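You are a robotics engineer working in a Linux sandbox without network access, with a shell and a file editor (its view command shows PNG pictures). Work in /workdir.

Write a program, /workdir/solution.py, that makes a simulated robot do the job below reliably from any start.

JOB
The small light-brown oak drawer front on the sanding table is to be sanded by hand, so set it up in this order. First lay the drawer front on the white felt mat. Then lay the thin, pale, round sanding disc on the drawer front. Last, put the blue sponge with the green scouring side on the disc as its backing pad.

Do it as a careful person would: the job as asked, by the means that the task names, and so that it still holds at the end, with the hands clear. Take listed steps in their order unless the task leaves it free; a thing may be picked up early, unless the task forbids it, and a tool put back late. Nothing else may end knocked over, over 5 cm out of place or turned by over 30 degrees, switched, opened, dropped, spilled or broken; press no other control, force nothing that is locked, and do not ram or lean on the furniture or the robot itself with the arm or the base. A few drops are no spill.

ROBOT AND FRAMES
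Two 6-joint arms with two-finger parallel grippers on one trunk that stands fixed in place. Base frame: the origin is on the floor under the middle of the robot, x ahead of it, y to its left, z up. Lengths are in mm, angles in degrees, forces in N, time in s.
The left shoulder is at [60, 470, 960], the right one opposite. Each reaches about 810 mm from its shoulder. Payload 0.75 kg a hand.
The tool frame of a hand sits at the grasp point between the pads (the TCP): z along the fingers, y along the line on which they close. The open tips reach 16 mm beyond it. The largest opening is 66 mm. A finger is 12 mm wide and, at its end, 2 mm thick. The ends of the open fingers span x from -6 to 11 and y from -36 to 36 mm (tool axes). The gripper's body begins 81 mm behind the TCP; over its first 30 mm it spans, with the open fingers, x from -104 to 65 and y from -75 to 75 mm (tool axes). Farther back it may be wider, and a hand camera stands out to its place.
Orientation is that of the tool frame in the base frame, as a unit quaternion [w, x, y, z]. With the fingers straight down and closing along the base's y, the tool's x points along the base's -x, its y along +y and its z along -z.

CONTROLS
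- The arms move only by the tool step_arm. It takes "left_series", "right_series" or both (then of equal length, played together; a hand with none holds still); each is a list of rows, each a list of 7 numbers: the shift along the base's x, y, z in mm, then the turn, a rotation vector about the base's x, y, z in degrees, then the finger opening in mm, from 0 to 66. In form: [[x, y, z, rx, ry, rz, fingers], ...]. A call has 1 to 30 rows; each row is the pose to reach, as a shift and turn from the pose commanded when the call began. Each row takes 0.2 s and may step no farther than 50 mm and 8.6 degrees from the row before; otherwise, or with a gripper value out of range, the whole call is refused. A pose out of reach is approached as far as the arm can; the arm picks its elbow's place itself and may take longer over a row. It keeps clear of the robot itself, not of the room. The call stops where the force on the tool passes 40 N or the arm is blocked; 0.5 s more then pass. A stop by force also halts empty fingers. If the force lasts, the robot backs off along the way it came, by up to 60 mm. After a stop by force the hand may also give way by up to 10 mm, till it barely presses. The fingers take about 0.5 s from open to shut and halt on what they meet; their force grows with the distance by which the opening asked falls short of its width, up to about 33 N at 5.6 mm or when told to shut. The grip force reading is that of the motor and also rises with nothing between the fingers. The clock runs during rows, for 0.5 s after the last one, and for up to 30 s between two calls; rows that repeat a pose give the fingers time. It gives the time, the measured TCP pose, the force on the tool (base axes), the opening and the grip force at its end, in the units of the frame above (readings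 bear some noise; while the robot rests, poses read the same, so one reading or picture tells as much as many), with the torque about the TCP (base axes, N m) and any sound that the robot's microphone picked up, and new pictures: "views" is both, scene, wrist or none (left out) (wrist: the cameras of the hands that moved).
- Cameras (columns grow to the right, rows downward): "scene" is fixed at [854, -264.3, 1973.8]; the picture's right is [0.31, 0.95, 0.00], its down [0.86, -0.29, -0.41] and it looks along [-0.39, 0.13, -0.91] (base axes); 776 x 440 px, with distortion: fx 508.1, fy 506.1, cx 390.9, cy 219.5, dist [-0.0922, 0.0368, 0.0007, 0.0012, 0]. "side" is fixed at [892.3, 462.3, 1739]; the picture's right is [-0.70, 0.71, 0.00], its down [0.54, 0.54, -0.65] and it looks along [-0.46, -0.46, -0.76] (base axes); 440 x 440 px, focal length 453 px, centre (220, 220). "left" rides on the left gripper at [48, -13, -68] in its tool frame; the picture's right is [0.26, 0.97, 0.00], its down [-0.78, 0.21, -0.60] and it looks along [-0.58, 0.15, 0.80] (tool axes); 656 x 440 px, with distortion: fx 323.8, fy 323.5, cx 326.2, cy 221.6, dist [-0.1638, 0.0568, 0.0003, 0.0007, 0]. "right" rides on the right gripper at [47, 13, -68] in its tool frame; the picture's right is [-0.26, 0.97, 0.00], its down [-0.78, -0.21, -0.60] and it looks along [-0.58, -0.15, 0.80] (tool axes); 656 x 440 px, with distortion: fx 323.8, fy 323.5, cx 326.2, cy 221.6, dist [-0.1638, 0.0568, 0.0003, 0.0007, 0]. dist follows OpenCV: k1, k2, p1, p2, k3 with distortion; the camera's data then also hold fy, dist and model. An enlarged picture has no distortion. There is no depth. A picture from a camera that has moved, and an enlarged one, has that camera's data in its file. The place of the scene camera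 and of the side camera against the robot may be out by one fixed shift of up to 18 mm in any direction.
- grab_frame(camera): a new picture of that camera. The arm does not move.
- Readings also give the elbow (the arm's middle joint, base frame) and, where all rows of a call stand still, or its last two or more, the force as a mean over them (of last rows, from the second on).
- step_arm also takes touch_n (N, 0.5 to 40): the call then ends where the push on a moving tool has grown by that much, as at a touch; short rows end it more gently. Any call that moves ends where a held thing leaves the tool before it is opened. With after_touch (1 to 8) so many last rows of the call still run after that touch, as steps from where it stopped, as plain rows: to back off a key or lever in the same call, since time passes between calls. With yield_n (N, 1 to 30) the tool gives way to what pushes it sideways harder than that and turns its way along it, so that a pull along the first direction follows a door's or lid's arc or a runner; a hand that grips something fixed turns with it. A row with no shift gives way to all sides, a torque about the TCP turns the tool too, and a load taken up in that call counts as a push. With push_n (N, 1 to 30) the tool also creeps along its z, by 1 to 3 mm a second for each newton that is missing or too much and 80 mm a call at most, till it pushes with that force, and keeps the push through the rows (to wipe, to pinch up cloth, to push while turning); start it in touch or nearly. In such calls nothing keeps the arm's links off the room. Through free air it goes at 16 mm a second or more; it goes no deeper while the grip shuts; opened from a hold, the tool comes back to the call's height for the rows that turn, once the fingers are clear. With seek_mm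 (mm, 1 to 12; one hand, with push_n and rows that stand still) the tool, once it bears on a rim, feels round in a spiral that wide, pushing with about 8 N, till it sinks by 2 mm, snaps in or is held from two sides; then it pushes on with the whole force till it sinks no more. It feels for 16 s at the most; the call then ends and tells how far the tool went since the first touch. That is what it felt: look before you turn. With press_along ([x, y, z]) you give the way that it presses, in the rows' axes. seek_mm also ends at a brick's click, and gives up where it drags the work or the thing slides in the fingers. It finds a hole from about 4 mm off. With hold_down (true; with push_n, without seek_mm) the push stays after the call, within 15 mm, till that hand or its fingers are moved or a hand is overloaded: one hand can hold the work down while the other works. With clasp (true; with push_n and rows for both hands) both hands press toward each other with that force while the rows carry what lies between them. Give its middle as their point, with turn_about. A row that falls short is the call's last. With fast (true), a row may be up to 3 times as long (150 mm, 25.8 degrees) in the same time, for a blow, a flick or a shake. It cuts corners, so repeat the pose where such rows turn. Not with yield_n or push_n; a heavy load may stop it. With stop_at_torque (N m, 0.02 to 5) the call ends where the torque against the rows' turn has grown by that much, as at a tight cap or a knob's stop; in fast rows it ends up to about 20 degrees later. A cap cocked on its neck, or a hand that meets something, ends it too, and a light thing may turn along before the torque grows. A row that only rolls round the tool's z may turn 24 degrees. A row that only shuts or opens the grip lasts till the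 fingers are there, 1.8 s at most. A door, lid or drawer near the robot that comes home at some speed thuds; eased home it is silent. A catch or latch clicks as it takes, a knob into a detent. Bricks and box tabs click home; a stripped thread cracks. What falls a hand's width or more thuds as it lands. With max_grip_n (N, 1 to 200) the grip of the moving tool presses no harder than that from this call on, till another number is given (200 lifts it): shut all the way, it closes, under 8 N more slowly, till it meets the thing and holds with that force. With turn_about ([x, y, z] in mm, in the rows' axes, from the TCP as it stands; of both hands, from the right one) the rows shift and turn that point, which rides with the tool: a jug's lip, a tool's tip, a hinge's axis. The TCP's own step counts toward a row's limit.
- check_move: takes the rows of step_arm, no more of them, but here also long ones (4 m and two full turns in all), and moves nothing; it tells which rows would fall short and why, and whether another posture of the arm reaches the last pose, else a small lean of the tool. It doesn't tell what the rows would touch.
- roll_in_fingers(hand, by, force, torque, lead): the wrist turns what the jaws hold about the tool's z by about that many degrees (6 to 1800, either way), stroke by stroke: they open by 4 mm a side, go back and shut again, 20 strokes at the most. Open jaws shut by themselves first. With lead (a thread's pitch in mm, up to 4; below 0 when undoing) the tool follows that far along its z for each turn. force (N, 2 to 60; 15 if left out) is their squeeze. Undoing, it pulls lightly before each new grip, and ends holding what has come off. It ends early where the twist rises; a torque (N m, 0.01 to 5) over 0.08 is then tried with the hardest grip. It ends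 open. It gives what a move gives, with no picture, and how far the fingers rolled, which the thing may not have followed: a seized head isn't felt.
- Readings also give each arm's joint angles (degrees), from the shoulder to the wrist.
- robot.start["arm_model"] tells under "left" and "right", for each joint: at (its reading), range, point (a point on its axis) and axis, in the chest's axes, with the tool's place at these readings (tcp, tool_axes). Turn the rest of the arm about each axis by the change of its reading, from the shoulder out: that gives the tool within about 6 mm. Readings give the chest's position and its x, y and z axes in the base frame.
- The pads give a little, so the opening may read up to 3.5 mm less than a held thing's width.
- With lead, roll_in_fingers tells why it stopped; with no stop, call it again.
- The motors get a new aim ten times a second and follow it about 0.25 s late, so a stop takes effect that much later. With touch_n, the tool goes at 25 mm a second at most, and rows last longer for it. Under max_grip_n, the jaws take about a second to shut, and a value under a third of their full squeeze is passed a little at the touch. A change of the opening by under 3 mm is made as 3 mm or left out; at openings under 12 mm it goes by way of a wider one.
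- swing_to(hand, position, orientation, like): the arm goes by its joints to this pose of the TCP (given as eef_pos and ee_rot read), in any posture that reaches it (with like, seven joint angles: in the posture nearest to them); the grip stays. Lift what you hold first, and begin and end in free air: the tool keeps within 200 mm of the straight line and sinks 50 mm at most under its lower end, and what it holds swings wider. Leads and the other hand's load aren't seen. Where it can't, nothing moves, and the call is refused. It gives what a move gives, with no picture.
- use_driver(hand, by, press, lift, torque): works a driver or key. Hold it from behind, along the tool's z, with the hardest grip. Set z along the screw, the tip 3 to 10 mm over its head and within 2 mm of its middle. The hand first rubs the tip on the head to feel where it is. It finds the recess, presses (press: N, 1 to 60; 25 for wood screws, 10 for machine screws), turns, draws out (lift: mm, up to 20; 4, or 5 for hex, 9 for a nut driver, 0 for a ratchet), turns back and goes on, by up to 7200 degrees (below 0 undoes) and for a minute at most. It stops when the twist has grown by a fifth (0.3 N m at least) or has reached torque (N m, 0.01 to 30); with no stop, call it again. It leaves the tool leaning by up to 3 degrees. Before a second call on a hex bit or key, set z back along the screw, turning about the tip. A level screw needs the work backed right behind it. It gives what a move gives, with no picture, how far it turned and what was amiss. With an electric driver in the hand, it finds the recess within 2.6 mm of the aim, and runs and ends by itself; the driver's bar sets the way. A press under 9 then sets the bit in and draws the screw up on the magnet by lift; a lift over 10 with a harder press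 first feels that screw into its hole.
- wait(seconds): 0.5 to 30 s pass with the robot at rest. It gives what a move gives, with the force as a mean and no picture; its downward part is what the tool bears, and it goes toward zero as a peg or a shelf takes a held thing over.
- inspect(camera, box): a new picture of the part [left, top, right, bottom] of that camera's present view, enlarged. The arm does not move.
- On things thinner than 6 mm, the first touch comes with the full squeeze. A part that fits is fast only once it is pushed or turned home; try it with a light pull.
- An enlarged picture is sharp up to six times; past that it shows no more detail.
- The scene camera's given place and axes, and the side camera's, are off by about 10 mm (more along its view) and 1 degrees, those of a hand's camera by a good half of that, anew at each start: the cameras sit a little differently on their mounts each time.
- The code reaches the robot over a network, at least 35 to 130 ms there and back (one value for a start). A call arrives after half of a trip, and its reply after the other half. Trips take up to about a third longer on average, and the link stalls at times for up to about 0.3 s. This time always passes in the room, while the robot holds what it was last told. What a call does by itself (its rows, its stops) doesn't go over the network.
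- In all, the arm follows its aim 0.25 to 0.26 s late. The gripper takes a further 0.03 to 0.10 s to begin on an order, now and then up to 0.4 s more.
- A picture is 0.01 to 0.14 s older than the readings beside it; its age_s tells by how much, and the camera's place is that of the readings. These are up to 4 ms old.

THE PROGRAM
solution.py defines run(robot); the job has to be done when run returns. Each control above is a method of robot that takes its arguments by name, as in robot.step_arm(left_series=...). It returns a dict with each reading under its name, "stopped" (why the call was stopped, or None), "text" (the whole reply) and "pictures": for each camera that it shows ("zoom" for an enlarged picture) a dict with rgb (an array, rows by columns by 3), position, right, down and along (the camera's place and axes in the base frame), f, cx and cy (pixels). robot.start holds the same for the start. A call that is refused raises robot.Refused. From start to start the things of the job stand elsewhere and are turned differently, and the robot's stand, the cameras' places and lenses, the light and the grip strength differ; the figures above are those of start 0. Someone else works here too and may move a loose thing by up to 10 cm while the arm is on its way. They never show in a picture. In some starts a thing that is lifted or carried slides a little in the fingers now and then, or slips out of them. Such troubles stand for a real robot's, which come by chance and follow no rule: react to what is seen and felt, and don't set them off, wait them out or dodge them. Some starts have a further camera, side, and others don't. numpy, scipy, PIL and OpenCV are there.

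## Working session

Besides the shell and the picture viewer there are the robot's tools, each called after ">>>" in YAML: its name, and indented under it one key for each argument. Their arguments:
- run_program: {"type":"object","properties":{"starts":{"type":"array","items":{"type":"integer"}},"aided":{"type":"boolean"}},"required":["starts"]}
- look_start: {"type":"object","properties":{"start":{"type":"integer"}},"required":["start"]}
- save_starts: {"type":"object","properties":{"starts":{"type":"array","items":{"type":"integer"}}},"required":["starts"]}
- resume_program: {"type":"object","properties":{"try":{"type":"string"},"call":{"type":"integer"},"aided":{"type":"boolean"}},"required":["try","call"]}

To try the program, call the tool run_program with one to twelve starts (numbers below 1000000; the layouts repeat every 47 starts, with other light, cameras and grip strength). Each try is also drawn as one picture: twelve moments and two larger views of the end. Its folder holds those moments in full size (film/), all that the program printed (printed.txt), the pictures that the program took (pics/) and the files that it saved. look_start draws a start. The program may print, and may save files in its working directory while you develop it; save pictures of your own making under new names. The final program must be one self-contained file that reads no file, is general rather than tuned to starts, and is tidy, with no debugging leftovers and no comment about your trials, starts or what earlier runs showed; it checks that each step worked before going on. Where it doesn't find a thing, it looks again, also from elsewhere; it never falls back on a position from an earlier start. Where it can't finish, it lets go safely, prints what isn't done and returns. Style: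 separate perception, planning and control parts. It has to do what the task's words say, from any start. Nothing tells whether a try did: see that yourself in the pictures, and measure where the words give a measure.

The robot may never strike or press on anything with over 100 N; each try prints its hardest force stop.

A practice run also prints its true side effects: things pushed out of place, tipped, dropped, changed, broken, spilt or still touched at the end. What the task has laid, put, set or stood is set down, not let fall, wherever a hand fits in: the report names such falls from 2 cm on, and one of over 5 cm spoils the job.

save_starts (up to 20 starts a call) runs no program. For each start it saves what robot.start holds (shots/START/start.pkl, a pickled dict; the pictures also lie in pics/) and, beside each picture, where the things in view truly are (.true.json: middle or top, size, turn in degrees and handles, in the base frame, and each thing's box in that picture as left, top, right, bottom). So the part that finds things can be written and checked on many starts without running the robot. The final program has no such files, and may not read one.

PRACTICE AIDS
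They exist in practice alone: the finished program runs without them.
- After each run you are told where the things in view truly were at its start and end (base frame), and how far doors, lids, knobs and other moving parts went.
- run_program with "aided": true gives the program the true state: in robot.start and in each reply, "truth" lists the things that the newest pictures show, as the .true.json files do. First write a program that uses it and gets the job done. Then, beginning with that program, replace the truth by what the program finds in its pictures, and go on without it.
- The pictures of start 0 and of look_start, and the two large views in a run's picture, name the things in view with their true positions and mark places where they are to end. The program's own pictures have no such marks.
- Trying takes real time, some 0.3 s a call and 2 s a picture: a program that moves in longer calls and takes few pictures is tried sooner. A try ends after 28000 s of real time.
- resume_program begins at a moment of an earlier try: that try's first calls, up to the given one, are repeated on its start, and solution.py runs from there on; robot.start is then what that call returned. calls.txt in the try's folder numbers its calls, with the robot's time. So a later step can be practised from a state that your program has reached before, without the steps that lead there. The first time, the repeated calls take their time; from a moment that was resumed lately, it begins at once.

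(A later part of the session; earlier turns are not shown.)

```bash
    def follow(self, frames, step=20, start=None):
        """Go through frames. With start, the hand is taken to bear on something while aimed there."""
        way = [start or self.frame]
        for frame in frames:
            way += way[-1].way_to(frame, step)
        before = self.joints
        joints = self.arm.posture_near(way[0], before)
        anchor, pushes, commands = joints, np.zeros(6), []
        for frame in way[1:]:
            joints = self.arm.posture_near(frame, joints)
            pushes = np.clip((joints - anchor) / 0.1, -1, 1)
            anchor = joints - 0.1 * pushes
            commands.append(self.command_for(joints + (self.leads[0] * (1 - pushes) + self.leads[1] * (1 + pushes)) / 2))
        self.send(commands)
        if start is None:
            self.learn_leads(np.trunc(pushes), self.joints - before)

    def approach(self, frame, tolerance=3.0, step=20):
        """Go to a frame in free air and make up for what is missing. Gives the distance left."""
        for _ in range(6):
            self.follow([frame], step)
            missed = norm(self.frame.place - frame.place)
            if missed < tolerance and norm(turn_of(self.frame.axes @ frame.axes.T)) < 2:
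                break
        return missed

    def reach(self, frame, tolerance=3.0, step=20):
        if self.approach(frame, tolerance, step) > tolerance + 6:
            raise Setback(f"the {self.side} hand doesn't get to its aim")

    def lower(self, height):
        """Come straight down till the hand, or what it holds, rests."""
        self.follow([self.frame.at_height(height)], 4, start=self.frame)

    def set_fingers(self, opening):
        self.asked_opening = opening
        self.send([self.command] * 3)

    def let_go(self, opening):
        """Open the fingers with the arm aimed where it stands, so that it doesn't spring away."""
        self.leads, self.asked_opening = EMPTY_LEADS.copy(), opening
        self.send([self.command_for(self.joints + self.leads.mean(axis=0))] * 3)

    def travel(self, frame, flipped=False):
        """Rise, then swing to well over a frame."""
        if self.frame.place[2] < TRAVEL_HEIGHT - 15:
            self.follow([self.arm.above(self.frame, TRAVEL_HEIGHT)], 30)
        self.leads = EMPTY_LEADS.copy()
        joints = self.arm.postures(self.arm.above(frame, TRAVEL_HEIGHT))[int(flipped)]
        target = self.command_for(joints + self.leads.mean(axis=0))
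        *xyz, w = Rotation.from_matrix(target.axes).as_quat().tolist()
        reply = self.robot.swing_to(hand=self.side, position=target.point(-TIP).tolist(), orientation=[w, *xyz],
                                    like=np.insert(joints, 2, 0).tolist())
        self.note(reply)
        self.command = self.read if reply["stopped"] else target
        if reply["stopped"]:
            raise Setback(f"the {self.side} hand {reply['stopped'].split(';')[0]}")

    def park(self):
        rest = Frame(self.arm.shoulder + [220, 0, 150], leaning(0, 0))
        if norm(self.frame.place - rest.place) > 40:
            self.travel(rest)

    def take_picture(self):
        self.view = replace(self.view, picture=self.robot.grab_frame(camera=self.side)["pictures"][self.side])

    def find_bearings(self, world):
        """Fit the newest picture to the table, and learn from it if it is sure. Tells whether it was."""
        self.view = self.calibration.expected(self.view, self.readings)
        view, confirmed = register_hand_camera(self.view, world.values())
        if view is None or not (confirmed or (self.calibration.looks and norm(view.position - self.view.position) < 5)):
            return False
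        self.calibration.add(view, self.readings)
        self.view = view
        return True

    def look(self, world):
        self.take_picture()
        return self.find_bearings(world)

    def calibrate(self, world, near):
        """Once: find the camera on the hand, then the hand over the table."""
        for aside in (0, -70, 70):
            if self.calibration.looks:
                return
            self.travel(Frame(np.array([40, near.place[1] + aside, TRAVEL_HEIGHT]), leaning(0, 5)))
            self.set_fingers(WIDE_OPEN)
            self.take_picture()
            mount = self.calibration.mount
            view = locate_camera_on_hand(View(self.view.picture, mount.axes, mount.place + TIP), self.opening)
            if view is not None:
                self.calibration.mount = Frame(view.position - TIP, view.axes)
                self.find_bearings(world)
        if not self.calibration.looks:
            raise Setback(f"the {self.side} hand's camera can't find its bearings")

    def sight(self, world, name):
        """A thing's place as the hand's camera has it now; a setback if it isn't where it was."""
        self.look(world)
        thing, _, firmness = fit_outline(self.view, world[name])
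        if firmness < 3 or norm(thing.place - world[name].place) > 7:
            raise Setback(f"the {name} isn't where it was")
        return thing


class Overhead:
    """The scene camera."""

    def __init__(self, robot):
        self.robot = robot
        self.nominal = View.of(robot.start["pictures"]["scene"])
        self.view = register_scene_camera(robot.start["pictures"]["scene"])

    def refresh(self):
        picture = self.robot.grab_frame(camera="scene")["pictures"]["scene"]
        self.view = replace(self.view, picture=picture) if self.view else register_scene_camera(picture)
        return self.view

    def enlarge(self, thing):
        limits = np.array(self.view.picture["rgb"].shape[1::-1])
        points, normals = thing.outline()
        pixels = self.view.project(np.vstack([points + 30 * normals + height * UP for height in (0, thing.size[2])]))
        corners = np.clip([pixels.min(axis=0), pixels.max(axis=0)], [[0, 0], [20, 20]], [limits - 20, limits])
        zoom = View.of(self.robot.inspect(camera="scene", box=corners.astype(int).ravel().tolist())["pictures"]["zoom"])
        return replace(self.view, picture=zoom.picture, axes=self.view.axes @ self.nominal.axes.T @ zoom.axes)

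    def confirm(self, expected):
        """Where a thing is that should be near a place, even if partly hidden; None if it isn't seen there."""
        thing, share, firmness = fit_outline(self.enlarge(expected), expected)
        return thing if share > 0.35 and firmness > 3 else None

    def find(self, name, others):
        return find_thing(self.view, name, others, self.enlarge)


# ======================================================================================
# The job
# ======================================================================================

class Job:
    def __init__(self, robot):
        self.robot = robot
        self.overhead = Overhead(robot)
        view = self.overhead.view
        origin = self.overhead.nominal.position - view.position if view else ROUGH_ORIGIN
        self.left, self.right = Hand(robot, "left", origin), Hand(robot, "right", origin)
        self.world = {}

    # ---- seeing ----

    def survey(self):
        """The things that the scene camera shows. A mat that the front hides is where it was last seen."""
        found = {}
        if self.overhead.refresh() is None:
            return found
        for name in STACK:
            thing = self.overhead.find(name, list(found.values()))
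            if thing is not None:
                found[name] = thing
            if name == "front" and list(found) == ["front"]:
                mat = self.overhead.find("mat", [thing]) or self.world.get("mat")
                if mat is not None and mat.gap_to(thing) < 10:
                    found = {"mat": mat, "front": self.overhead.confirm(at_rest(thing, [mat])) or thing}
        return found

    def look_over_table(self):
        found = self.survey()
        if len(found) < len(STACK):
            self.left.park()
            self.right.park()
            found = self.survey()
        self.world.update(found)
        if len(found) < len(STACK):
            raise Setback("can't find the " + " and the ".join(name for name in STACK if name not in found))

    def watch(self, name, held):
        """Keep track of the thing on which the held one is to go. Gives how far it has moved."""
        known = self.world[name]
        thing = self.overhead.confirm(known)
        if thing is None:
            self.overhead.refresh()
            thing = self.overhead.find(name, others_than(self.world, name, held.name) + [held]) or known
        if norm(thing.place - known.place) > 6:
            self.world[name] = thing
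        return self.world[name].place - known.place

    def next_step(self):
        """The first of the job's steps that isn't done, or None."""
        front, disc, sponge = (self.world[name] for name in STACK[1:])
        if np.all(abs(front.local(disc.place)[:2]) < [80, 20]):
            return self.put_sponge if norm((sponge.place - disc.place)[:2]) > 20 else None
        if np.all(abs((front.place - front_goal(self.world).place)[:2]) < [30, 20]):
            return self.lay_disc
        return self.lay_front

    # ---- moves that the steps share ----

    def close_in(self, hand, name, aim, height):
        """Come down over the frame that aim gives for a thing, and make sure that the thing is still there."""
        hand.travel(lookout(aim, self.world[name]))
        hand.sight(self.world, name)
        hand.reach(hand.arm.above(aim, height), 5)
        hand.sight(self.world, name)

    def take_by_faces(self, hand, name, grip, bite, opening, aside):
        """Put a finger on each face of a thing that overhangs the table's edge."""
        outside, beside = stand_off(grip, bite), grip.shifted([0, aside, 0])
        hand.set_fingers(opening)
        hand.travel(beside, flipped=True)
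        sure = hand.look(self.world)
        hand.reach(beside.at_height(85), 6)
        if not (hand.look(self.world) or sure):
            raise Setback(f"the {hand.side} hand's camera doesn't see the table")
        hand.follow([outside.at_height(85)])
        hand.reach(outside)
        seen = self.overhead.confirm(self.world[name])
        if seen is None or norm(seen.place - self.world[name].place) > 4:
            raise Setback(f"the {name} isn't where it was")
        hand.reach(grip, 2.5, 12)
        hand.set_fingers(0)

    # ---- the drawer front ----

    def lay_front(self):
        self.right.calibrate(self.world, self.world["front"])
        bite = front_bite(self.right.arm, self.world)
        if bite:
            self.carry_front(bite)
        else:
            self.drag_front()

    def drag_front(self):
        hand, front = self.right, self.world["front"]
        pinch, stages = plan_front_drag(hand.arm, self.world)
        hand.set_fingers(42)
        self.close_in(hand, "front", pinch, front.top + 45)
        hand.reach(pinch.shifted(12 * UP))
        try:
            hand.lower(pinch.place[2] - 2)
            hand.set_fingers(0)
            if abs(hand.opening - RIM_WIDTH) > 5:
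                raise Setback("the fingers missed the drawer front's rim")
            hand.follow([pinch.carried(stages[0], stage).shifted(2 * UP) for stage in stages[1:]], 10, start=pinch)
        finally:
            hand.let_go(42)
            hand.follow([hand.frame.shifted(40 * UP)], 12)

    def carry_front(self, bite):
        hand, front = self.right, facing_inward(self.world["front"])
        grip = front_grip(front, bite)
        height = front_goal(self.world).place[2] + CARRY_GAP + 4
        try:
            self.take_by_faces(hand, "front", grip, bite, 48, -125)
            if not 12 < hand.opening < 19:
                raise Setback("the fingers haven't got the drawer front alone")
            hand.approach(grip.carried(front, front.at_height(height)), 4, 6)
            for _ in range(12):
                self.watch("mat", front.carried(grip, hand.frame))
                above = plan_front_carry(hand.arm, self.world, bite).at_height(height)
                way = hand.frame.way_to(grip.carried(front, above), 70, 20)
                hand.follow(way[:1], 18)
                if len(way) == 1:
                    break
            seen = self.overhead.confirm(front.carried(grip, hand.frame)) or front.carried(grip, hand.frame)
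            hand.approach(hand.frame.shifted((above.place - seen.place) * [1, 1, 0]), 4)
        finally:
            if hand.holding:
                rest = at_rest(front.carried(grip, hand.frame), [self.world["mat"]])
                hand.lower(grip.carried(front, rest).place[2] - 3)
            hand.let_go(48)
            hand.follow([stand_off(hand.frame, bite + 8)], 12)

    # ---- the disc ----

    def lay_disc(self):
        hand, disc = self.left, self.world["disc"]
        hand.calibrate(self.world, disc)
        if can_take_by_faces(hand.arm, disc_grip(disc), DISC_BITE, others_than(self.world, "disc")):
            self.carry_disc()
        else:
            self.rake_disc()

    def rake_disc(self):
        hand, disc = self.left, self.world["disc"]
        start, end = plan_disc_rake(hand.arm, self.world)
        hand.set_fingers(RAKE_OPENING)
        self.close_in(hand, "disc", lookout(start, disc), 60)
        hand.follow([hand.arm.above(start, 38)])
        hand.reach(start.shifted(10 * UP))
        press = -7 * UP
        hand.follow([start.shifted(press)], 5, start=hand.frame)
        hand.follow([end.shifted(press)], 10, start=start.shifted(press))
        hand.follow([end.shifted(4 * ahead_of(end) + 25 * UP)], 10)

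    def carry_disc(self):
        hand, disc = self.left, self.world["disc"]
        grip = disc_grip(disc)
        frames, goal = plan_disc_carry(hand.arm, self.world, grip)
        try:
            self.take_by_faces(hand, "disc", grip, DISC_BITE, 30, 40)
            if not 0.4 < hand.opening < 5:
                raise Setback("the fingers missed the disc")
            hand.approach(frames[0], 4, 10)
            hand.follow(frames[1:], 20)
            hand.approach(frames[2])
            expected = disc.carried(grip, hand.frame)
            seen = self.overhead.confirm(expected) or expected
            goal = goal + self.watch("front", seen)
            ahead = ahead_of(hand.frame)
            target = hand.frame.shifted(goal - seen.place + 8 * ahead).at_height(frames[2].place[2])
            hand.approach(target, 2.5)
            hand.lower(target.place[2] - CARRY_GAP)
            hand.let_go(16)
            lowered = disc_release(target, self.world["front"])
            hand.follow([lowered, lowered.shifted(-32 * ahead)], 5)
        finally:
            hand.let_go(30)
            hand.follow([stand_off(hand.frame, DISC_BITE)], 12)

    # ---- the sponge ----

    def put_sponge(self):
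        hand, sponge = self.left, self.world["sponge"]
        hand.calibrate(self.world, sponge)
        corner, lean, setting = plan_sponge_grips(hand.arm, self.world)
        grip = corner_grip(sponge, corner, lean)
        hand.set_fingers(WIDE_OPEN)
        self.close_in(hand, "sponge", grip, sponge.top + 30)
        hand.reach(grip.at_height(sponge.top + 10))
        try:
            hand.reach(grip, 3, 7)
            hand.set_fingers(12)
            if not hand.holding:
                raise Setback("the fingers missed the sponge")
            for frame in plan_sponge_way(self.world, grip, setting):
                hand.approach(frame, 6, 18)
            setting = setting.shifted(self.watch("front", sponge.carried(grip, hand.frame)))
            hand.approach(setting.shifted(CARRY_GAP * UP))
        finally:
            if hand.holding:
                rest = at_rest(sponge.carried(grip, hand.frame), self.world.values())
                hand.lower(rest.place[2] + (grip.place - sponge.place)[2] - 1)
            hand.let_go(WIDE_OPEN)
            hand.follow([hand.frame.shifted(45 * UP - 12 * ahead_of(hand.frame))], 9)

    # ---- the whole ----

    def work(self):
        for _ in range(9):
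            try:
                self.look_over_table()
                step = self.next_step()
                if step is None:
                    return True
                (self.left if step == self.lay_front else self.right).park()
                step()
            except (Setback, self.robot.Refused) as setback:
                print("Setback:", setback)
            for hand in (self.left, self.right):
                hand.park()
        return False


def run(robot):
    print("Done." if Job(robot).work() else "Not done.")
E
python - <<'E'
def rep(s,a,b):
    assert s.count(a)==1,(s.count(a),a); return s.replace(a,b)
p1=open('/workdir/src/p1.py').read()
p1=rep(p1,'''    view = grow_on_holes(prior, rays)
    if view is None:
        return None
    view, _ = settle''','''    view = grow_on_holes(prior, rays)
    if view is None:
        return None, False
    view, _ = settle''')
p1=rep(p1,"return (view, confirmed) if count >= 12 else None","return (view, confirmed) if count >= 12 else (None, False)")
open('/workdir/src/p1.py','w').write(p1)
h=open('/workdir/dev/harness.py').read()
h=rep(h,"f0=Hand.reach","f0=Hand.approach"); h=rep(h,"try: f0(h,frame","try: return f0(h,frame"); h=rep(h,"Hand.reach=reach","Hand.approach=reach")
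h=rep(h,"h.arm.posture_near(h.command,h.joints)-h.joints","h.motors.posture_near(h.command,h.readings)-h.readings")
a=h.index("    wrap(Hand,'look'"); b=h.index("    f1=work")
h=h[:a]+'''    wrap(Hand,'let_go',lambda r,n,h,*a,**k:dbg('  let_go',a,st(h)))
    def fb(h,w): fb.f=h.frame
    wrap(Hand,'find_bearings',lambda r,n,h,*a,**k:dbg(f'  look #{R.n}',r,'jump',h.frame.place-fb.f.place,turn_of(fb.f.axes.T@h.frame.axes),'res',h.view.position-h.calibration.expected(h.view,h.readings).position,'q0',h.calibration.errors[:6]),fb)
'''+h[b:]
h=rep(h,"wrap(Overhead,'held'","wrap(Overhead,'confirm'"); h=rep(h,"'  held #","'  confirm #"); h=rep(h,"'rake',","'rake_disc',")
h=rep(h,'''F=R.last.get(h.side+'_ft_force')
''','''F=np.round(R.last.get(h.side+'_ft_force',[0]*3)).astype(int)
''')
open('/workdir/dev/harness.py','w').write(h)
E
sh src/build.sh; printf "import sys; sys.path.insert(0,'/workdir/dev')\nfrom harness import run\n" > solution.py
cat > dev/plan.py <<'E'
from e import *
def hl(f): z=f.axes[:,2]; return f'h{bearing(ahead_of(f)):.0f} l{np.degrees(np.arccos(-z[2])):.0f}'
for s in range(34):
    org,W=truths(s); L=Arm('left',SHOULDERS['left']-org); Rr=Arm('right',SHOULDERS['right']-org); o=[s]; t0=time.time()
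    try:
        p,st=plan_front_drag(Rr,W); o+=['drag',hl(p),f'{Rr.strain([p]):.1f}']; W['front']=st[-1]
        b=front_bite(Rr,W); o+=[b]
        W['front']=plan_front_carry(Rr,W,b); o+=[f"yaw{W['front'].yaw:.0f}"]
        fr=plan_disc_rake(L,W); b=ahead_of(fr[0]); o+=['| rake',hl(fr[0]),f'{L.strain(fr):.1f}',f'x{fr[0].place[0]:.0f}']
        W['disc']=replace(W['disc'],place=(fr[1].place-64*b)*[1,1,0])
        fr,goal=plan_disc_carry(L,W,disc_grip(W['disc'])); o+=['| lay',hl(fr[1]),hl(fr[2]),f'{goal[0]:.0f} {L.strain(fr,True):.1f}']
        W['disc']=replace(W['disc'],place=np.r_[goal[:2],26.5])
        c,lean,st=plan_sponge_grips(L,W); g=corner_grip(W['sponge'],c,lean); way=plan_sponge_way(W,g,st)
        o+=['| sp',hl(g),hl(st),*[L.postures(x)[0][[2,4]].round().astype(int) for x in (g,st)],f'{L.strain(way):.1f}']
    except (Setback,ValueError) as e: o.append(e)
    print(*o,f'{time.time()-t0:.1f}s')
E
cd dev; python plan.py
```

```text
0 drag h8 l12 0.0 45 yaw0 | rake h0 l45 0.1 x241 | lay h-30 l84 h-60 l66 62 0.1 | sp h-17 l25 h-44 l25 [104  42] [66 59] 0.0 0.3s
1 drag h-85 l0 0.0 45 yaw0 | rake h0 l40 0.1 x163 | lay h-35 l84 h-70 l66 62 0.0 | sp h-62 l40 h-50 l40 [109  50] [59 44] 0.0 0.3s
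2 drag h-11 lnan 0.4 45 yaw0 | rake h0 l25 0.2 x148 | lay h-35 l84 h-70 l66 62 0.0 | sp h20 l30 h-47 l30 [114  43] [59 56] 0.1 0.3s
3 drag h-1 l0 0.0 45 yaw0 | rake h0 l25 0.0 x213 | lay h-35 l84 h-70 l66 62 0.0 | sp h-21 l25 h-50 l25 [111  47] [65 59] 0.0 0.4s
4 drag h-4 l0 0.0 45 yaw0 | rake h0 l15 0.0 x152 | lay h-35 l84 h-70 l66 62 0.0 | sp h-11 l25 h-50 l25 [118  39] [65 59] 0.0 0.4s
5 drag h-3 l0 0.0 45 yaw0 | rake h0 l25 0.0 x131 | lay h-35 l84 h-70 l66 62 0.0 | sp h-29 l35 h-53 l35 [130  32] [64 48] 0.0 0.3s
6 drag h-36 l0 0.0 45 yaw0 | rake h0 l25 0.0 x152 | lay h-35 l84 h-70 l66 62 0.0 | sp h6 l40 h-50 l40 [126  29] [59 44] 0.0 0.4s
7 drag h40 l0 0.0 45 yaw0 | rake h0 l20 0.0 x166 | lay h-35 l84 h-70 l66 62 0.0 | sp h-6 l25 h-50 l25 [105  42] [65 59] 0.0 0.3s
8 drag h24 lnan 0.0 45 yaw0 | rake h0 l30 0.0 x127 | lay h-35 l84 h-70 l66 62 0.0 | sp h-56 l50 h-52 l50 [87 47] [57 32] 0.2 0.3s
9 drag h-88 l0 0.0 45 yaw0 | rake h0 l45 0.5 x248 | lay h-30 l84 h-60 l66 62 0.1 | sp h-29 l25 h-44 l25 [104  47] [66 59] 0.0 0.3s
10 drag h-27 l0 0.0 45 yaw0 | rake h0 l20 0.0 x160 | lay h-35 l84 h-70 l66 62 0.0 | sp h-13 l40 h-50 l40 [128  18] [59 44] 0.1 0.4s
11 drag h-23 l0 0.0 45 yaw0 | rake h0 l25 0.2 x175 | lay h-35 l84 h-70 l66 62 0.0 | sp h-50 l40 h-50 l40 [114  45] [59 44] 0.0 0.3s
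12 drag h29 l0 0.0 45 yaw0 | rake h0 l15 0.0 x141 | lay h-35 l84 h-70 l66 62 0.0 | sp h33 l25 h-50 l25 [109  47] [65 59] 0.0 0.3s
13 drag h0 l12 0.0 45 yaw0 | rake h-24 l45 2.3 x188 | lay h-30 l84 h-60 l66 62 0.3 | sp h-4 l50 h-47 l50 [90 19] [60 31] 0.2 0.3s
14 drag h0 l0 0.0 45 yaw0 | rake h0 l30 0.0 x146 | lay h-35 l84 h-70 l66 62 0.0 | sp h-8 l30 h-47 l30 [111  34] [59 56] 0.1 0.4s
15 drag h11 lnan 0.2 45 yaw0 | rake h0 l20 0.0 x171 | lay h-35 l84 h-70 l66 62 0.0 | sp h-45 l30 h-47 l30 [106  53] [59 56] 0.1 0.4s
16 drag h-36 l0 0.0 45 yaw0 | rake h0 l35 0.1 x134 | lay h-35 l84 h-70 l66 62 0.0 | sp h32 l50 h-52 l50 [122  53] [57 32] 0.2 0.4s
17 drag h40 l0 0.0 45 yaw0 | rake h0 l30 0.0 x223 | lay h-35 l84 h-70 l66 62 0.0 | sp h39 l25 h-50 l25 [117  54] [65 59] 0.0 0.4s
18 drag h20 l0 0.0 45 yaw0 | rake h0 l15 0.0 x157 | lay h-35 l84 h-70 l66 62 0.0 | sp h-45 l25 h-50 l25 [91 58] [65 59] 0.0 0.3s
19 drag h-21 l0 0.0 45 yaw0 | rake h0 l25 0.1 x168 | lay h-35 l84 h-70 l66 62 0.0 | sp h21 l30 h-47 l30 [123  34] [59 56] 0.1 0.4s
20 drag h-27 l0 0.0 45 yaw0 | rake h0 l40 0.1 x180 | lay h-35 l84 h-70 l66 62 0.0 | sp h24 l40 h-50 l40 [90 44] [59 44] 0.0 0.3s
21 drag h37 l12 0.0 45 yaw0 | rake h-18 l45 1.6 x224 | lay h-35 l84 h-70 l66 62 0.0 | sp h29 l40 h-50 l40 [119  47] [59 44] 0.0 0.4s
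22 drag h29 l0 0.0 45 yaw0 | rake h0 l15 0.0 x134 | lay h-35 l84 h-70 l66 62 0.0 | sp h17 l25 h-50 l25 [129  42] [65 59] 0.0 0.4s
23 drag h-42 l0 0.0 45 yaw0 | rake h0 l40 0.0 x208 | lay h-35 l84 h-70 l66 62 0.2 | sp h-57 l45 h-56 l45 [125  42] [63 36] 0.0 0.3s
24 drag h27 l0 0.5 45 yaw0 | rake h0 l40 0.2 x156 | lay h-35 l84 h-70 l66 62 0.0 | sp h-55 l40 h-50 l40 [77 52] [59 44] 0.0 0.3s
25 drag h0 l0 0.0 45 yaw0 | rake h0 l30 0.1 x146 | lay h-35 l84 h-70 l66 62 0.0 | sp h-42 l30 h-47 l30 [92 45] [59 56] 0.1 0.3s
26 drag h39 l0 0.0 45 yaw0 | rake h0 l45 0.2 x181 | lay h-35 l84 h-70 l66 62 0.0 | sp h10 l50 h-52 l50 [128  34] [57 32] 0.2 0.4s
27 drag h-20 l0 0.0 45 yaw0 | rake h-22 l45 1.5 x234 | lay h-35 l84 h-70 l66 62 0.2 | sp h-25 l35 h-56 l45 [120  28] [63 36] 0.0 0.4s
28 drag h0 l0 0.0 45 yaw0 | rake h0 l35 0.1 x241 | lay h-35 l84 h-70 l66 62 0.0 | sp h14 l25 h-50 l25 [125  38] [65 59] 0.0 0.4s
29 drag h-92 l0 0.0 45 yaw0 | rake h0 l20 0.1 x148 | lay h-35 l84 h-70 l66 62 0.0 | sp h-2 l30 h-47 l30 [124  33] [59 56] 0.1 0.4s
30 drag h-1 l0 0.0 45 yaw0 | rake h0 l35 0.0 x142 | lay h-35 l84 h-70 l66 62 0.0 | sp h-62 l40 h-50 l40 [65 59] [59 44] 0.0 0.3s
31 drag h-12 l0 0.0 45 yaw0 | rake h-28 l45 1.7 x196 | lay h-35 l84 h-70 l66 62 0.0 | sp h-19 l40 h-50 l40 [98 28] [59 44] 0.0 0.3s
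32 drag h1 l12 0.0 45 yaw0 | rake h-12 l45 0.9 x233 | lay h-35 l84 h-70 l66 62 0.0 | sp h10 l30 h-47 l30 [102  40] [59 56] 0.1 0.3s
33 drag h8 l12 0.0 45 yaw0 | rake h0 l30 0.0 x152 | lay h-35 l84 h-70 l66 62 0.0 | sp h-27 l40 h-50 l40 [121  23] [59 44] 0.0 0.3s/workdir/dev/plan.py:2: RuntimeWarning: invalid value encountered in arccos
  def hl(f): z=f.axes[:,2]; return f'h{bearing(ahead_of(f)):.0f} l{np.degrees(np.arccos(-z[2])):.0f}'
```

```bash
cd /workdir; cat src/p1.py
```

```text
"""Sets up a drawer front for hand sanding: front on the mat, disc on the front, sponge on the disc.

All places are in the table frame (mm): x inward from the table's front edge, y to the left of
the seam between its two perforated panels, z up from its top. Its axes are those of the base.
The holes of the table top serve every camera as a calibration target.
"""
from dataclasses import dataclass, replace
from functools import cache
from itertools import product

import cv2
import numpy as np
from scipy.ndimage import map_coordinates
from scipy.optimize import least_squares
from scipy.spatial import cKDTree
from scipy.spatial.transform import Rotation


# ======================================================================================
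# Geometry
# ======================================================================================

UP = np.array([0.0, 0.0, 1.0])

STACK = ("mat", "front", "disc", "sponge")
SIZES = {"mat": (172, 152, 8), "front": (300, 150, 21), "disc": (125, 125, 2), "sponge": (94, 65, 32)}
RIM_WIDTH, RIM_HEIGHT = 18, 5
MAT_GIVE = 2.5      # how far the front sinks into the felt


def turn(vector):
    """Rotation matrix of a rotation vector in degrees."""
    return Rotation.from_rotvec(np.asarray(vector, float), degrees=True).as_matrix()


def turn_of(matrix):
    """Rotation vector in degrees of a rotation matrix."""
    return Rotation.from_matrix(matrix).as_rotvec(degrees=True)


def yawed(angle):
    return turn(angle * UP)


def wrapped(angle, period=360):
    return (angle + period / 2) % period - period / 2


def bearing(vector):
    return np.degrees(np.arctan2(vector[1], vector[0]))


def norm(vector):
    return np.linalg.norm(vector, axis=-1)


@dataclass(frozen=True)
class Frame:
    """A place and three axes. A hand's frame has the tool's axes and sits between the fingertips."""
    place: np.ndarray
    axes: np.ndarray

    @property
    def yaw(self):
        return bearing(self.axes[:, 0])

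    def point(self, local):
        return self.place + np.asarray(local, float) @ self.axes.T

    def local(self, points):
        return (points - self.place) @ self.axes

    def shifted(self, shift):
        return replace(self, place=self.place + shift)

    def at_height(self, height):
        return self.shifted((height - self.place[2]) * UP)

    def carried(self, before, after):
        """This frame once something that it is fixed to has gone from before to after."""
        return replace(self, place=after.point(before.local(self.place)), axes=after.axes @ before.axes.T @ self.axes)

    def way_to(self, other, step, turn_step=5):
        """Frames from here to the other, in even steps of so many mm and degrees at most."""
        shift, angles = other.place - self.place, turn_of(other.axes @ self.axes.T)
        count = int(max(norm(shift) / step, norm(angles) / turn_step)) + 1
        return [replace(self, place=self.place + share * shift, axes=turn(share * angles) @ self.axes)
                for share in np.arange(1, count + 1) / count]


@dataclass(frozen=True)
class Thing(Frame):
    """A box or disc. Its frame sits in the middle of its underside, with x along the long side."""
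    name: str

    @property
    def size(self):
        return np.array(SIZES[self.name], float)

    @property
    def top(self):
        return self.place[2] + self.size[2]

    def gap(self, points):
        """Level distance of points from the outline, negative inside it."""
        flat = self.local(points)[..., :2]
        if self.name == "disc":
            return norm(flat) - self.size[0] / 2
        beyond = abs(flat) - self.size[:2] / 2
        return norm(np.maximum(beyond, 0)) + np.minimum(beyond.max(axis=-1), 0)

    def gap_to(self, other):
        return min(self.gap(other.outline()[0]).min(), other.gap(self.outline()[0]).min())

    def outline(self):
        """Points round the underside's edge and their outward normals."""
        points, normals = local_outline(self.name)
        return self.point(points), normals @ self.axes.T


@cache
def local_outline(name):
    half = np.array(SIZES[name]) / 2
    if name == "disc":
        normals = np.array([yawed(angle)[:, 0] for angle in range(0, 360, 6)])
        return normals * half[0], normals
    points, normals = [], []
    for axis, sign in product((0, 1), (-1, 1)):
        span = half[1 - axis] - 8
        for offset in np.linspace(-span, span, int(min(span / 2.2, 22))):
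            normals.append(sign * np.eye(3)[axis])
            points.append(normals[-1] * half[axis] + np.eye(3)[1 - axis] * offset)
    return np.array(points), np.array(normals)


# ======================================================================================
# Perception
# ======================================================================================

ROW_PITCH, HOLE_PITCH = 25.5, 25.6
HOLES = np.array([[ROW_PITCH * (row + 0.5), y, 0.0] for row in range(28) for k in range(28)
                  for y in (-8.6 - 25.89 * (k + row % 2 / 2), 21.2 + 25.32 * (k - row % 2 / 2))])
HOLE_TREE = cKDTree(HOLES)
HOLE_SHIFTS = np.array([[ROW_PITCH * row, HOLE_PITCH * k / 2, 0.0] for row in range(-4, 5)
                        for k in range(-8, 9) if (row + k) % 2 == 0])
ROUGH_ORIGIN = np.array([450.0, 0.0, 920.0])    # where the search for the table begins (base frame)
WORK_AREA = (-170, 400, -620, 720)

# One finger's edges that its hand camera sees (tool frame; y from the finger's inner face).
FINGER_EDGE = np.array([[14.2, 12.6, -8.1], [10.2, 0.05, 15.7], [0.0, -0.15, 15.1], [-8.6, 2.3, -7.8]])


@dataclass(frozen=True)
class View:
    """A picture with its camera's axes and position, and the colour that the table has in it."""
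    picture: dict
    axes: np.ndarray
    position: np.ndarray
    white: np.ndarray = None

    @classmethod
    def of(cls, picture):
        axes = np.array([picture[key] for key in ("right", "down", "along")], float).T
        return cls(picture, Rotation.from_matrix(axes).as_matrix(), np.array(picture["position"], float))

    @property
    def lens(self):
        p = self.picture
        matrix = np.array([[p["f"], 0, p["cx"]], [0, p.get("fy", p["f"]), p["cy"]], [0, 0, 1.0]])
        return matrix, np.array(p.get("dist", np.zeros(5)), float)

    def moved(self, shift, angles=(0, 0, 0)):
        return replace(self, axes=turn(angles) @ self.axes, position=self.position + shift)

    def project(self, points):
        matrix, (k1, k2, p1, p2, k3) = self.lens
        seen = (points - self.position) @ self.axes
        x, y = (np.clip(seen[..., i] / np.maximum(seen[..., 2], 1e-3), -3, 3) for i in (0, 1))
        r2 = np.minimum(x * x + y * y, 4)
        gain = 1 + k1 * r2 + k2 * r2 ** 2 + k3 * r2 ** 3
        bent = np.stack([x * gain + 2 * p1 * x * y + p2 * (r2 + 2 * x * x),
                         y * gain + p1 * (r2 + 2 * y * y) + 2 * p2 * x * y], axis=-1)
        return bent * np.diag(matrix)[:2] + matrix[:2, 2]

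    def rays(self, pixels):
        flat = cv2.undistortPointsIter(pixels.reshape(-1, 1, 2), *self.lens, None, None, (3, 30, 1e-4))
        return np.c_[flat.reshape(-1, 2), np.ones(len(pixels))]

    def on_table(self, rays):
        ways = rays @ self.axes.T
        return self.position - ways * (self.position[2] / np.minimum(ways[:, 2:], -1e-3))

    def colours(self, points):
        """Colours at a two-dimensional array of points; black outside the picture."""
        pixels = self.project(points).astype(np.float32)
        return cv2.remap(self.picture["rgb"].astype(np.float32), pixels, None, cv2.INTER_LINEAR)

    def shows(self, points):
        pixels = self.project(points)
        return np.all((pixels > 1) & (pixels < np.array(self.picture["rgb"].shape[1::-1]) - 2), axis=-1)


def level_grid(area, height, step):
    x, y = np.meshgrid(np.arange(area[0], area[1], step), np.arange(area[2], area[3], step), indexing="ij")
    return np.stack([x, y, np.full(x.shape, height)], axis=-1).astype(float)


def round_kernel(size):
    return cv2.getStructuringElement(cv2.MORPH_ELLIPSE, (size, size))


def find_holes(view, area):
    """Camera rays to the dark spots on a light ground within an area of the table's plane."""
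    grid = level_grid(area, 0, 1)
    grey = view.colours(grid).mean(axis=2)
    smooth = cv2.GaussianBlur(grey, (0, 0), 1)
    ground = cv2.morphologyEx(smooth, cv2.MORPH_CLOSE, round_kernel(17))
    depth = cv2.GaussianBlur(1 - grey / (ground + 1), (0, 0), 2)
    ring = round_kernel(19)
    ring[3:-3, 3:-3] &= 1 - round_kernel(13)
    peaks = (depth == cv2.dilate(depth, np.ones((11, 11)))) & (depth > 0.18)
    peaks &= (cv2.erode(smooth, ring) > 0.72 * ground) & (ground > 60)
    i, j = np.array(np.nonzero(peaks[9:-9, 9:-9])) + 9
    if len(i) == 0:
        return np.zeros((0, 3))
    points = grid[i, j]
    for axis, (before, after) in enumerate([(depth[i - 1, j], depth[i + 1, j]), (depth[i, j - 1], depth[i, j + 1])]):
        points[:, axis] += (before - after) / (2 * (before + after - 2 * depth[i, j]) - 1e-9)
    return view.rays(view.project(points))


def fit_camera(prior, view, rays, points):
    """Robust fit of a camera's pose to rays and their points, held loosely to a prior pose."""
    focal = view.picture["f"]
    weights = np.repeat([0.01, 0.05], 3)
    for spread in (2, 2, 0.5, 0.5, 0.5, 0.5):
        offsets = points - view.position
        seen = offsets @ view.axes
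        misses = focal * (seen[:, :2] / seen[:, 2:] - rays[:, :2])
        slopes = np.zeros((len(points), 2, 3))
        slopes[:, 0, 0] = slopes[:, 1, 1] = focal / seen[:, 2]
        slopes[:, :, 2] = -focal * seen[:, :2] / seen[:, 2:] ** 2
        slopes = slopes @ view.axes.T
        slopes = np.concatenate([-slopes, np.radians(np.cross(slopes, offsets[:, None]))], axis=2)
        trust = 1 / np.sqrt(1 + (norm(misses) / spread) ** 2)
        strayed = np.r_[view.position - prior.position, turn_of(view.axes @ prior.axes.T)]
        system = np.vstack([(slopes * trust[:, None, None]).reshape(-1, 6), np.diag(weights)])
        step = np.linalg.lstsq(system, -np.r_[(misses * trust[:, None]).ravel(), weights * strayed], rcond=None)[0]
        view = view.moved(step[:3], step[3:])
    return view, norm(misses)


def snap_to_holes(prior, view, rays, stages):
    """Match and fit in stages of (rays to use, tolerance); gives the view and how many holes agree."""
    misses = np.zeros(0)
    for chosen, tolerance in stages:
        distances, nearest = HOLE_TREE.query(view.on_table(rays))
        matched = chosen & (distances < tolerance)
        if matched.sum() >= 2:
            view, misses = fit_camera(prior, view, rays[matched], HOLES[nearest[matched]])
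    return view, int((misses < 1).sum())


def settle_on_holes(view, rays):
    """Fit a view that is nearly right to all its holes, and note the table's colour between them."""
    view, count = snap_to_holes(view, view, rays, [(True, 6), (True, 3), (True, 2)])
    between = view.on_table(rays)[:, None] + [[0, 12, 0], [0, -12, 0]]
    return replace(view, white=np.median(view.colours(between).reshape(-1, 3), axis=0) + 1), count


def grow_on_holes(prior, rays):
    """The camera's pose up to a whole shift of the hole pattern, grown outward from a few holes."""
    if len(rays) < 12:
        return None
    spots = prior.on_table(rays)
    company = np.array([len(near) for near in cKDTree(spots).query_ball_point(spots, 45)])
    inside = (spots[:, 0] > 0) & (abs(spots[:, 1]) < 650)
    best, most = None, 11
    for seed in np.argsort(norm(spots - prior.position) / 60 - np.minimum(company, 8) - 9 * inside)[:16:4]:
        away = norm(spots - spots[seed])
        stages = [(away < reach, tolerance) for reach, tolerance in
                  ((32, 7), (58, 6), (90, 5), (140, 4), (220, 3), (350, 2.5), (2000, 2))]
        start = prior.moved(HOLES[HOLE_TREE.query(spots[seed])[1]] - spots[seed])
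        view, count = snap_to_holes(prior, start, rays, stages)
        if count > most:
            best, most = view, count
        if most > 0.8 * len(rays):
            break
    return best


def register_scene_camera(picture):
    """The scene camera's view in the table frame: the first row marks the edge, the best fit the seam."""
    prior = View.of(picture).moved(-ROUGH_ORIGIN)
    rays = find_holes(prior, (-150, 560, -700, 700))
    view = grow_on_holes(prior, rays)
    if view is None:
        return None
    view = view.moved([6 * ROW_PITCH, 0, 0])
    distances, nearest = HOLE_TREE.query(view.on_table(rays))
    rows, counts = np.unique(HOLES[nearest[distances < 2], 0] // ROW_PITCH, return_counts=True)
    first = rows[np.argmax(counts >= 8)]
    trials = [settle_on_holes(view.moved([-first * ROW_PITCH, (k + first % 2 / 2) * HOLE_PITCH, 0]), rays)[0]
              for k in range(-9, 10)]
    return min(trials, key=lambda trial: np.minimum(HOLE_TREE.query(trial.on_table(rays))[0], 2.5).sum())


def register_hand_camera(prior, landmarks):
    """A hand camera's view in the table frame. Of the poses that the holes allow, it takes the one
    in which the landmarks lie where they are known to be, else the one nearest to the prior."""
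    x, y = prior.position[:2] + 120 * prior.axes[:2, 2]
    rays = find_holes(prior, (x - 260, x + 260, y - 260, y + 260))
    view = grow_on_holes(prior, rays)
    if view is None:
        return None, False
    view, _ = settle_on_holes(view, rays)
    strays = norm((view.position + HOLE_SHIFTS - prior.position)[:, :2])
    shifts = HOLE_SHIFTS[np.argsort(strays)[:19]]
    merits = np.array([sum(edge_evidence(view.moved(shift), thing) for thing in landmarks) for shift in shifts])
    best, second = np.argsort(-merits)[:2]
    confirmed = merits[best] > max(1.3 * merits[second], 12)
    view, count = settle_on_holes(view.moved(shifts[best if confirmed else 0]), rays)
    return (view, confirmed) if count >= 12 else (None, False)


def likeness(name, colours, white):
    """How much each colour looks like the named thing, from 0 to 1."""
    logs = np.log((colours + 1) / white)
    red, blue, light = logs[..., 0] - logs[..., 1], logs[..., 2] - logs[..., 1], logs.mean(axis=-1)

    def ramp(value, low, high):
        return np.clip((value - low) / (high - low), 0, 1)

    if name == "front":
        return ramp(red, 0.04, 0.16) * ramp(red - blue, 0.15, 0.55) * ramp(light, -2.2, -1.6)
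    if name == "sponge":
        return ramp(red, -0.05, -0.3) * ramp(light, -2.0, -1.5)
    if name == "mat":
        return ramp(light, -0.05, 0.2) * ramp(np.hypot(red, blue), 0.2, 0.12)
    return ramp(np.hypot(red + 0.032, blue + 0.036), 0.05, 0.012) * ramp(light, -0.8, -0.5)


def edge_profiles(view, thing, offsets):
    """Likeness across a thing's silhouette, at offsets outward from each outline point in view."""
    points, normals = thing.outline()
    upper = (((view.position - points) * normals).sum(axis=1) < 0) | (thing.name in ("mat", "disc"))
    points = points + np.outer(upper, thing.size[2] * thing.axes[:, 2])
    across = points[:, None] + offsets[:, None] * normals[:, None]
    along = np.cross(normals, thing.axes[:, 2])
    colours = np.mean([view.colours(across + k * along[:, None]) for k in range(-3, 4)], axis=0)
    shown = view.shows(across).all(axis=1)
    return points[shown], normals[shown], likeness(thing.name, colours, view.white)[shown]


def edge_evidence(view, thing):
    """Roughly the number of outline points at which the picture has the thing's edge."""
    _, _, profiles = edge_profiles(view, thing, np.array([-5.0, -3.0, 3.0, 5.0]))
    return (profiles @ [0.5, 0.5, -0.5, -0.5]).sum()


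def edge_offsets(view, thing, reach):
    """Outline points, normals and how far outward of each the picture has the thing's edge."""
    offsets = np.arange(-reach - 4, reach + 4.1, 0.5)
    points, normals, profiles = edge_profiles(view, thing, offsets)
    if len(points) == 0:
        return points, normals, np.zeros(0)
    drops = cv2.filter2D(profiles, -1, np.r_[np.ones(6), 0, -np.ones(6)][None] / 6)[:, 8:-8]
    weights = np.maximum(drops - 0.8 * drops.max(axis=1, keepdims=True), 0) + 1e-9
    weights *= abs(np.arange(drops.shape[1]) - drops.argmax(axis=1)[:, None]) <= 5
    found = drops.max(axis=1) > 0.3
    return points[found], normals[found], (weights @ offsets[8:-8] / weights.sum(axis=1))[found]


def fit_outline(view, thing):
    """Slide and turn a thing onto its edges in a view. Gives the thing, the share of its outline
    that agrees, and how firmly the weakest direction is held (in outline points)."""
    radius = thing.size[0] / 2
    for reach in (14, 8, 4, 3):
        points, normals, offsets = edge_offsets(view, thing, reach)
        if len(points) < 8:
            return thing, 0.0, 0.0
        slopes = np.c_[normals[:, :2], np.cross(points - thing.place, normals) @ thing.axes[:, 2] / radius]
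        step = least_squares(lambda s: np.r_[slopes @ s - offsets, 0.05 * s], np.zeros(3),
                             loss="cauchy", f_scale=reach / 4).x
        thing = replace(thing.shifted([*step[:2], 0]), axes=thing.axes @ yawed(np.degrees(step[2] / radius)))
    agreeing = slopes[abs(slopes @ step - offsets) < 2, :2]
    return thing, len(agreeing) / len(thing.outline()[0]), np.linalg.eigvalsh(agreeing.T @ agreeing)[0]


def rough_places(view, name, covers):
    """The best few matches of a thing's footprint, anywhere in the work area; covers may hide parts of it."""
    step, size = 4, SIZES[name]
    grid = level_grid(WORK_AREA, 0, step)
    layers = [cv2.blur(view.colours(level_grid(WORK_AREA, height, step / 2)), (3, 3))[::2, ::2]
              for height in (0, size[2])]
    image = likeness(name, np.array(layers), view.white).min(axis=0)
    for cover in covers:
        image[cover.gap(grid) < 0] = 0.5
    half = step * int(np.hypot(*size[:2]) / 2 / step + 7)
    window = level_grid((-half, half + 1, -half, half + 1), 0, step)
    shapes = [Thing(np.zeros(3), yawed(yaw), name) for yaw in range(-90, 90, 180 if name == "disc" else 6)]
    matches = []
    for gaps in (shape.gap(window) for shape in shapes):
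        inner, outer = (gaps < -2) & (gaps > -30), (gaps > 4) & (gaps < 22)
        matches.append(cv2.filter2D(image, -1, inner / inner.sum() - outer / outer.sum(), borderType=0))
    best, which = np.max(matches, axis=0), np.argmax(matches, axis=0)
    peaks = np.argwhere((best == cv2.dilate(best, np.ones((21, 21)))) & (best > 0.15))
    peaks = sorted(peaks, key=lambda at: -best[tuple(at)])[:3]
    return [shapes[which[i, j]].shifted(grid[i, j]) for i, j in peaks]


def at_rest(thing, others):
    """The thing, level, on the highest of the others that lies under its middle."""
    under = [other.top - MAT_GIVE * (other.name == "mat" and thing.name == "front") for other in others
             if STACK.index(other.name) < STACK.index(thing.name) and other.gap(thing.place) < 0]
    return replace(thing, axes=yawed(thing.yaw)).at_height(max(under, default=0.0))


def find_thing(view, name, others, enlarge=None):
    """The best fit of the named thing in a view, or None; enlarge(thing) may give a sharper view."""
    covers = [other for other in others if (name, other.name) == ("mat", "front")]
    for rough in rough_places(view, name, covers):
        thing = at_rest(rough, others)
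        thing = thing.shifted((view.position - rough.place) * [1, 1, 0] * thing.place[2] / view.position[2])
        thing, share, _ = fit_outline(view, thing)
        if share > 0.2:
            thing, share, firmness = fit_outline(enlarge(thing) if enlarge else view, at_rest(thing, others))
            uncovered = min([np.mean(cover.gap(thing.outline()[0]) > 6) for cover in covers], default=1)
            if share > (0.7 if name == "mat" else 0.55) * uncovered and firmness > 6:
                return thing
    return None


def locate_camera_on_hand(view, opening):
    """A hand camera's pose in the tool frame, fitted to the outline of the open fingers."""
    points, ahead = [], []
    for sign in (-1, 1):
        corners = (FINGER_EDGE + [0, opening / 2, 0]) * [1, sign, 1]
        for start, end in zip(corners[1:], corners[:-1]):
            line = start + np.linspace(0.12, 0.88, 13)[:, None] * (end - start)
            points.append(line)
            ahead.append(line + sign * 0.02 * (end - start))
    points, ahead = np.vstack(points), np.vstack(ahead)

    def drawn(candidate):
        pixels = candidate.project(points)
        along = candidate.project(ahead) - pixels
        return pixels, along[:, ::-1] * [1, -1] / norm(along)[:, None]

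    def grey(pixels, blur):
        image = cv2.GaussianBlur(view.picture["rgb"].mean(axis=2), (0, 0), blur)
        return map_coordinates(image, [pixels[..., 1], pixels[..., 0]], order=1)

    shifts = np.array(list(product(np.arange(-18, 18.1, 1.5), repeat=3)))
    pixels, normals = view.project(points[::2] - shifts[:, None]), drawn(view)[1][::2]
    contrast = (grey(pixels + 3 * normals, 2) - grey(pixels - 3 * normals, 2)).mean(axis=1)
    change = np.r_[shifts[contrast.argmax()], 0, 0, 0]
    for reach in (6, 4, 3):
        pixels, normals = drawn(view.moved(change[:3], change[3:]))
        offsets = np.arange(-reach, reach + 0.1, 0.25)
        rises = np.gradient(grey(pixels[:, None] + offsets[:, None] * normals[:, None], 0.7), axis=1)
        weights = np.maximum(rises - rises.max(axis=1, keepdims=True) / 2, 0) + 1e-9
        weights *= abs(offsets - offsets[rises.argmax(axis=1)][:, None]) < 2
        edges = pixels + normals * (weights @ offsets / weights.sum(axis=1))[:, None]

        def misses(c):
            across = ((view.moved(c[:3], c[3:]).project(points) - edges) * normals).sum(axis=1)
            return np.r_[across, c * np.repeat([0.1, 1.3], 3)]

        fit = least_squares(misses, change, loss="soft_l1", f_scale=0.6)
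        change = fit.x
    return view.moved(change[:3], change[3:]) if np.median(abs(fit.fun)) < 0.5 else None
```

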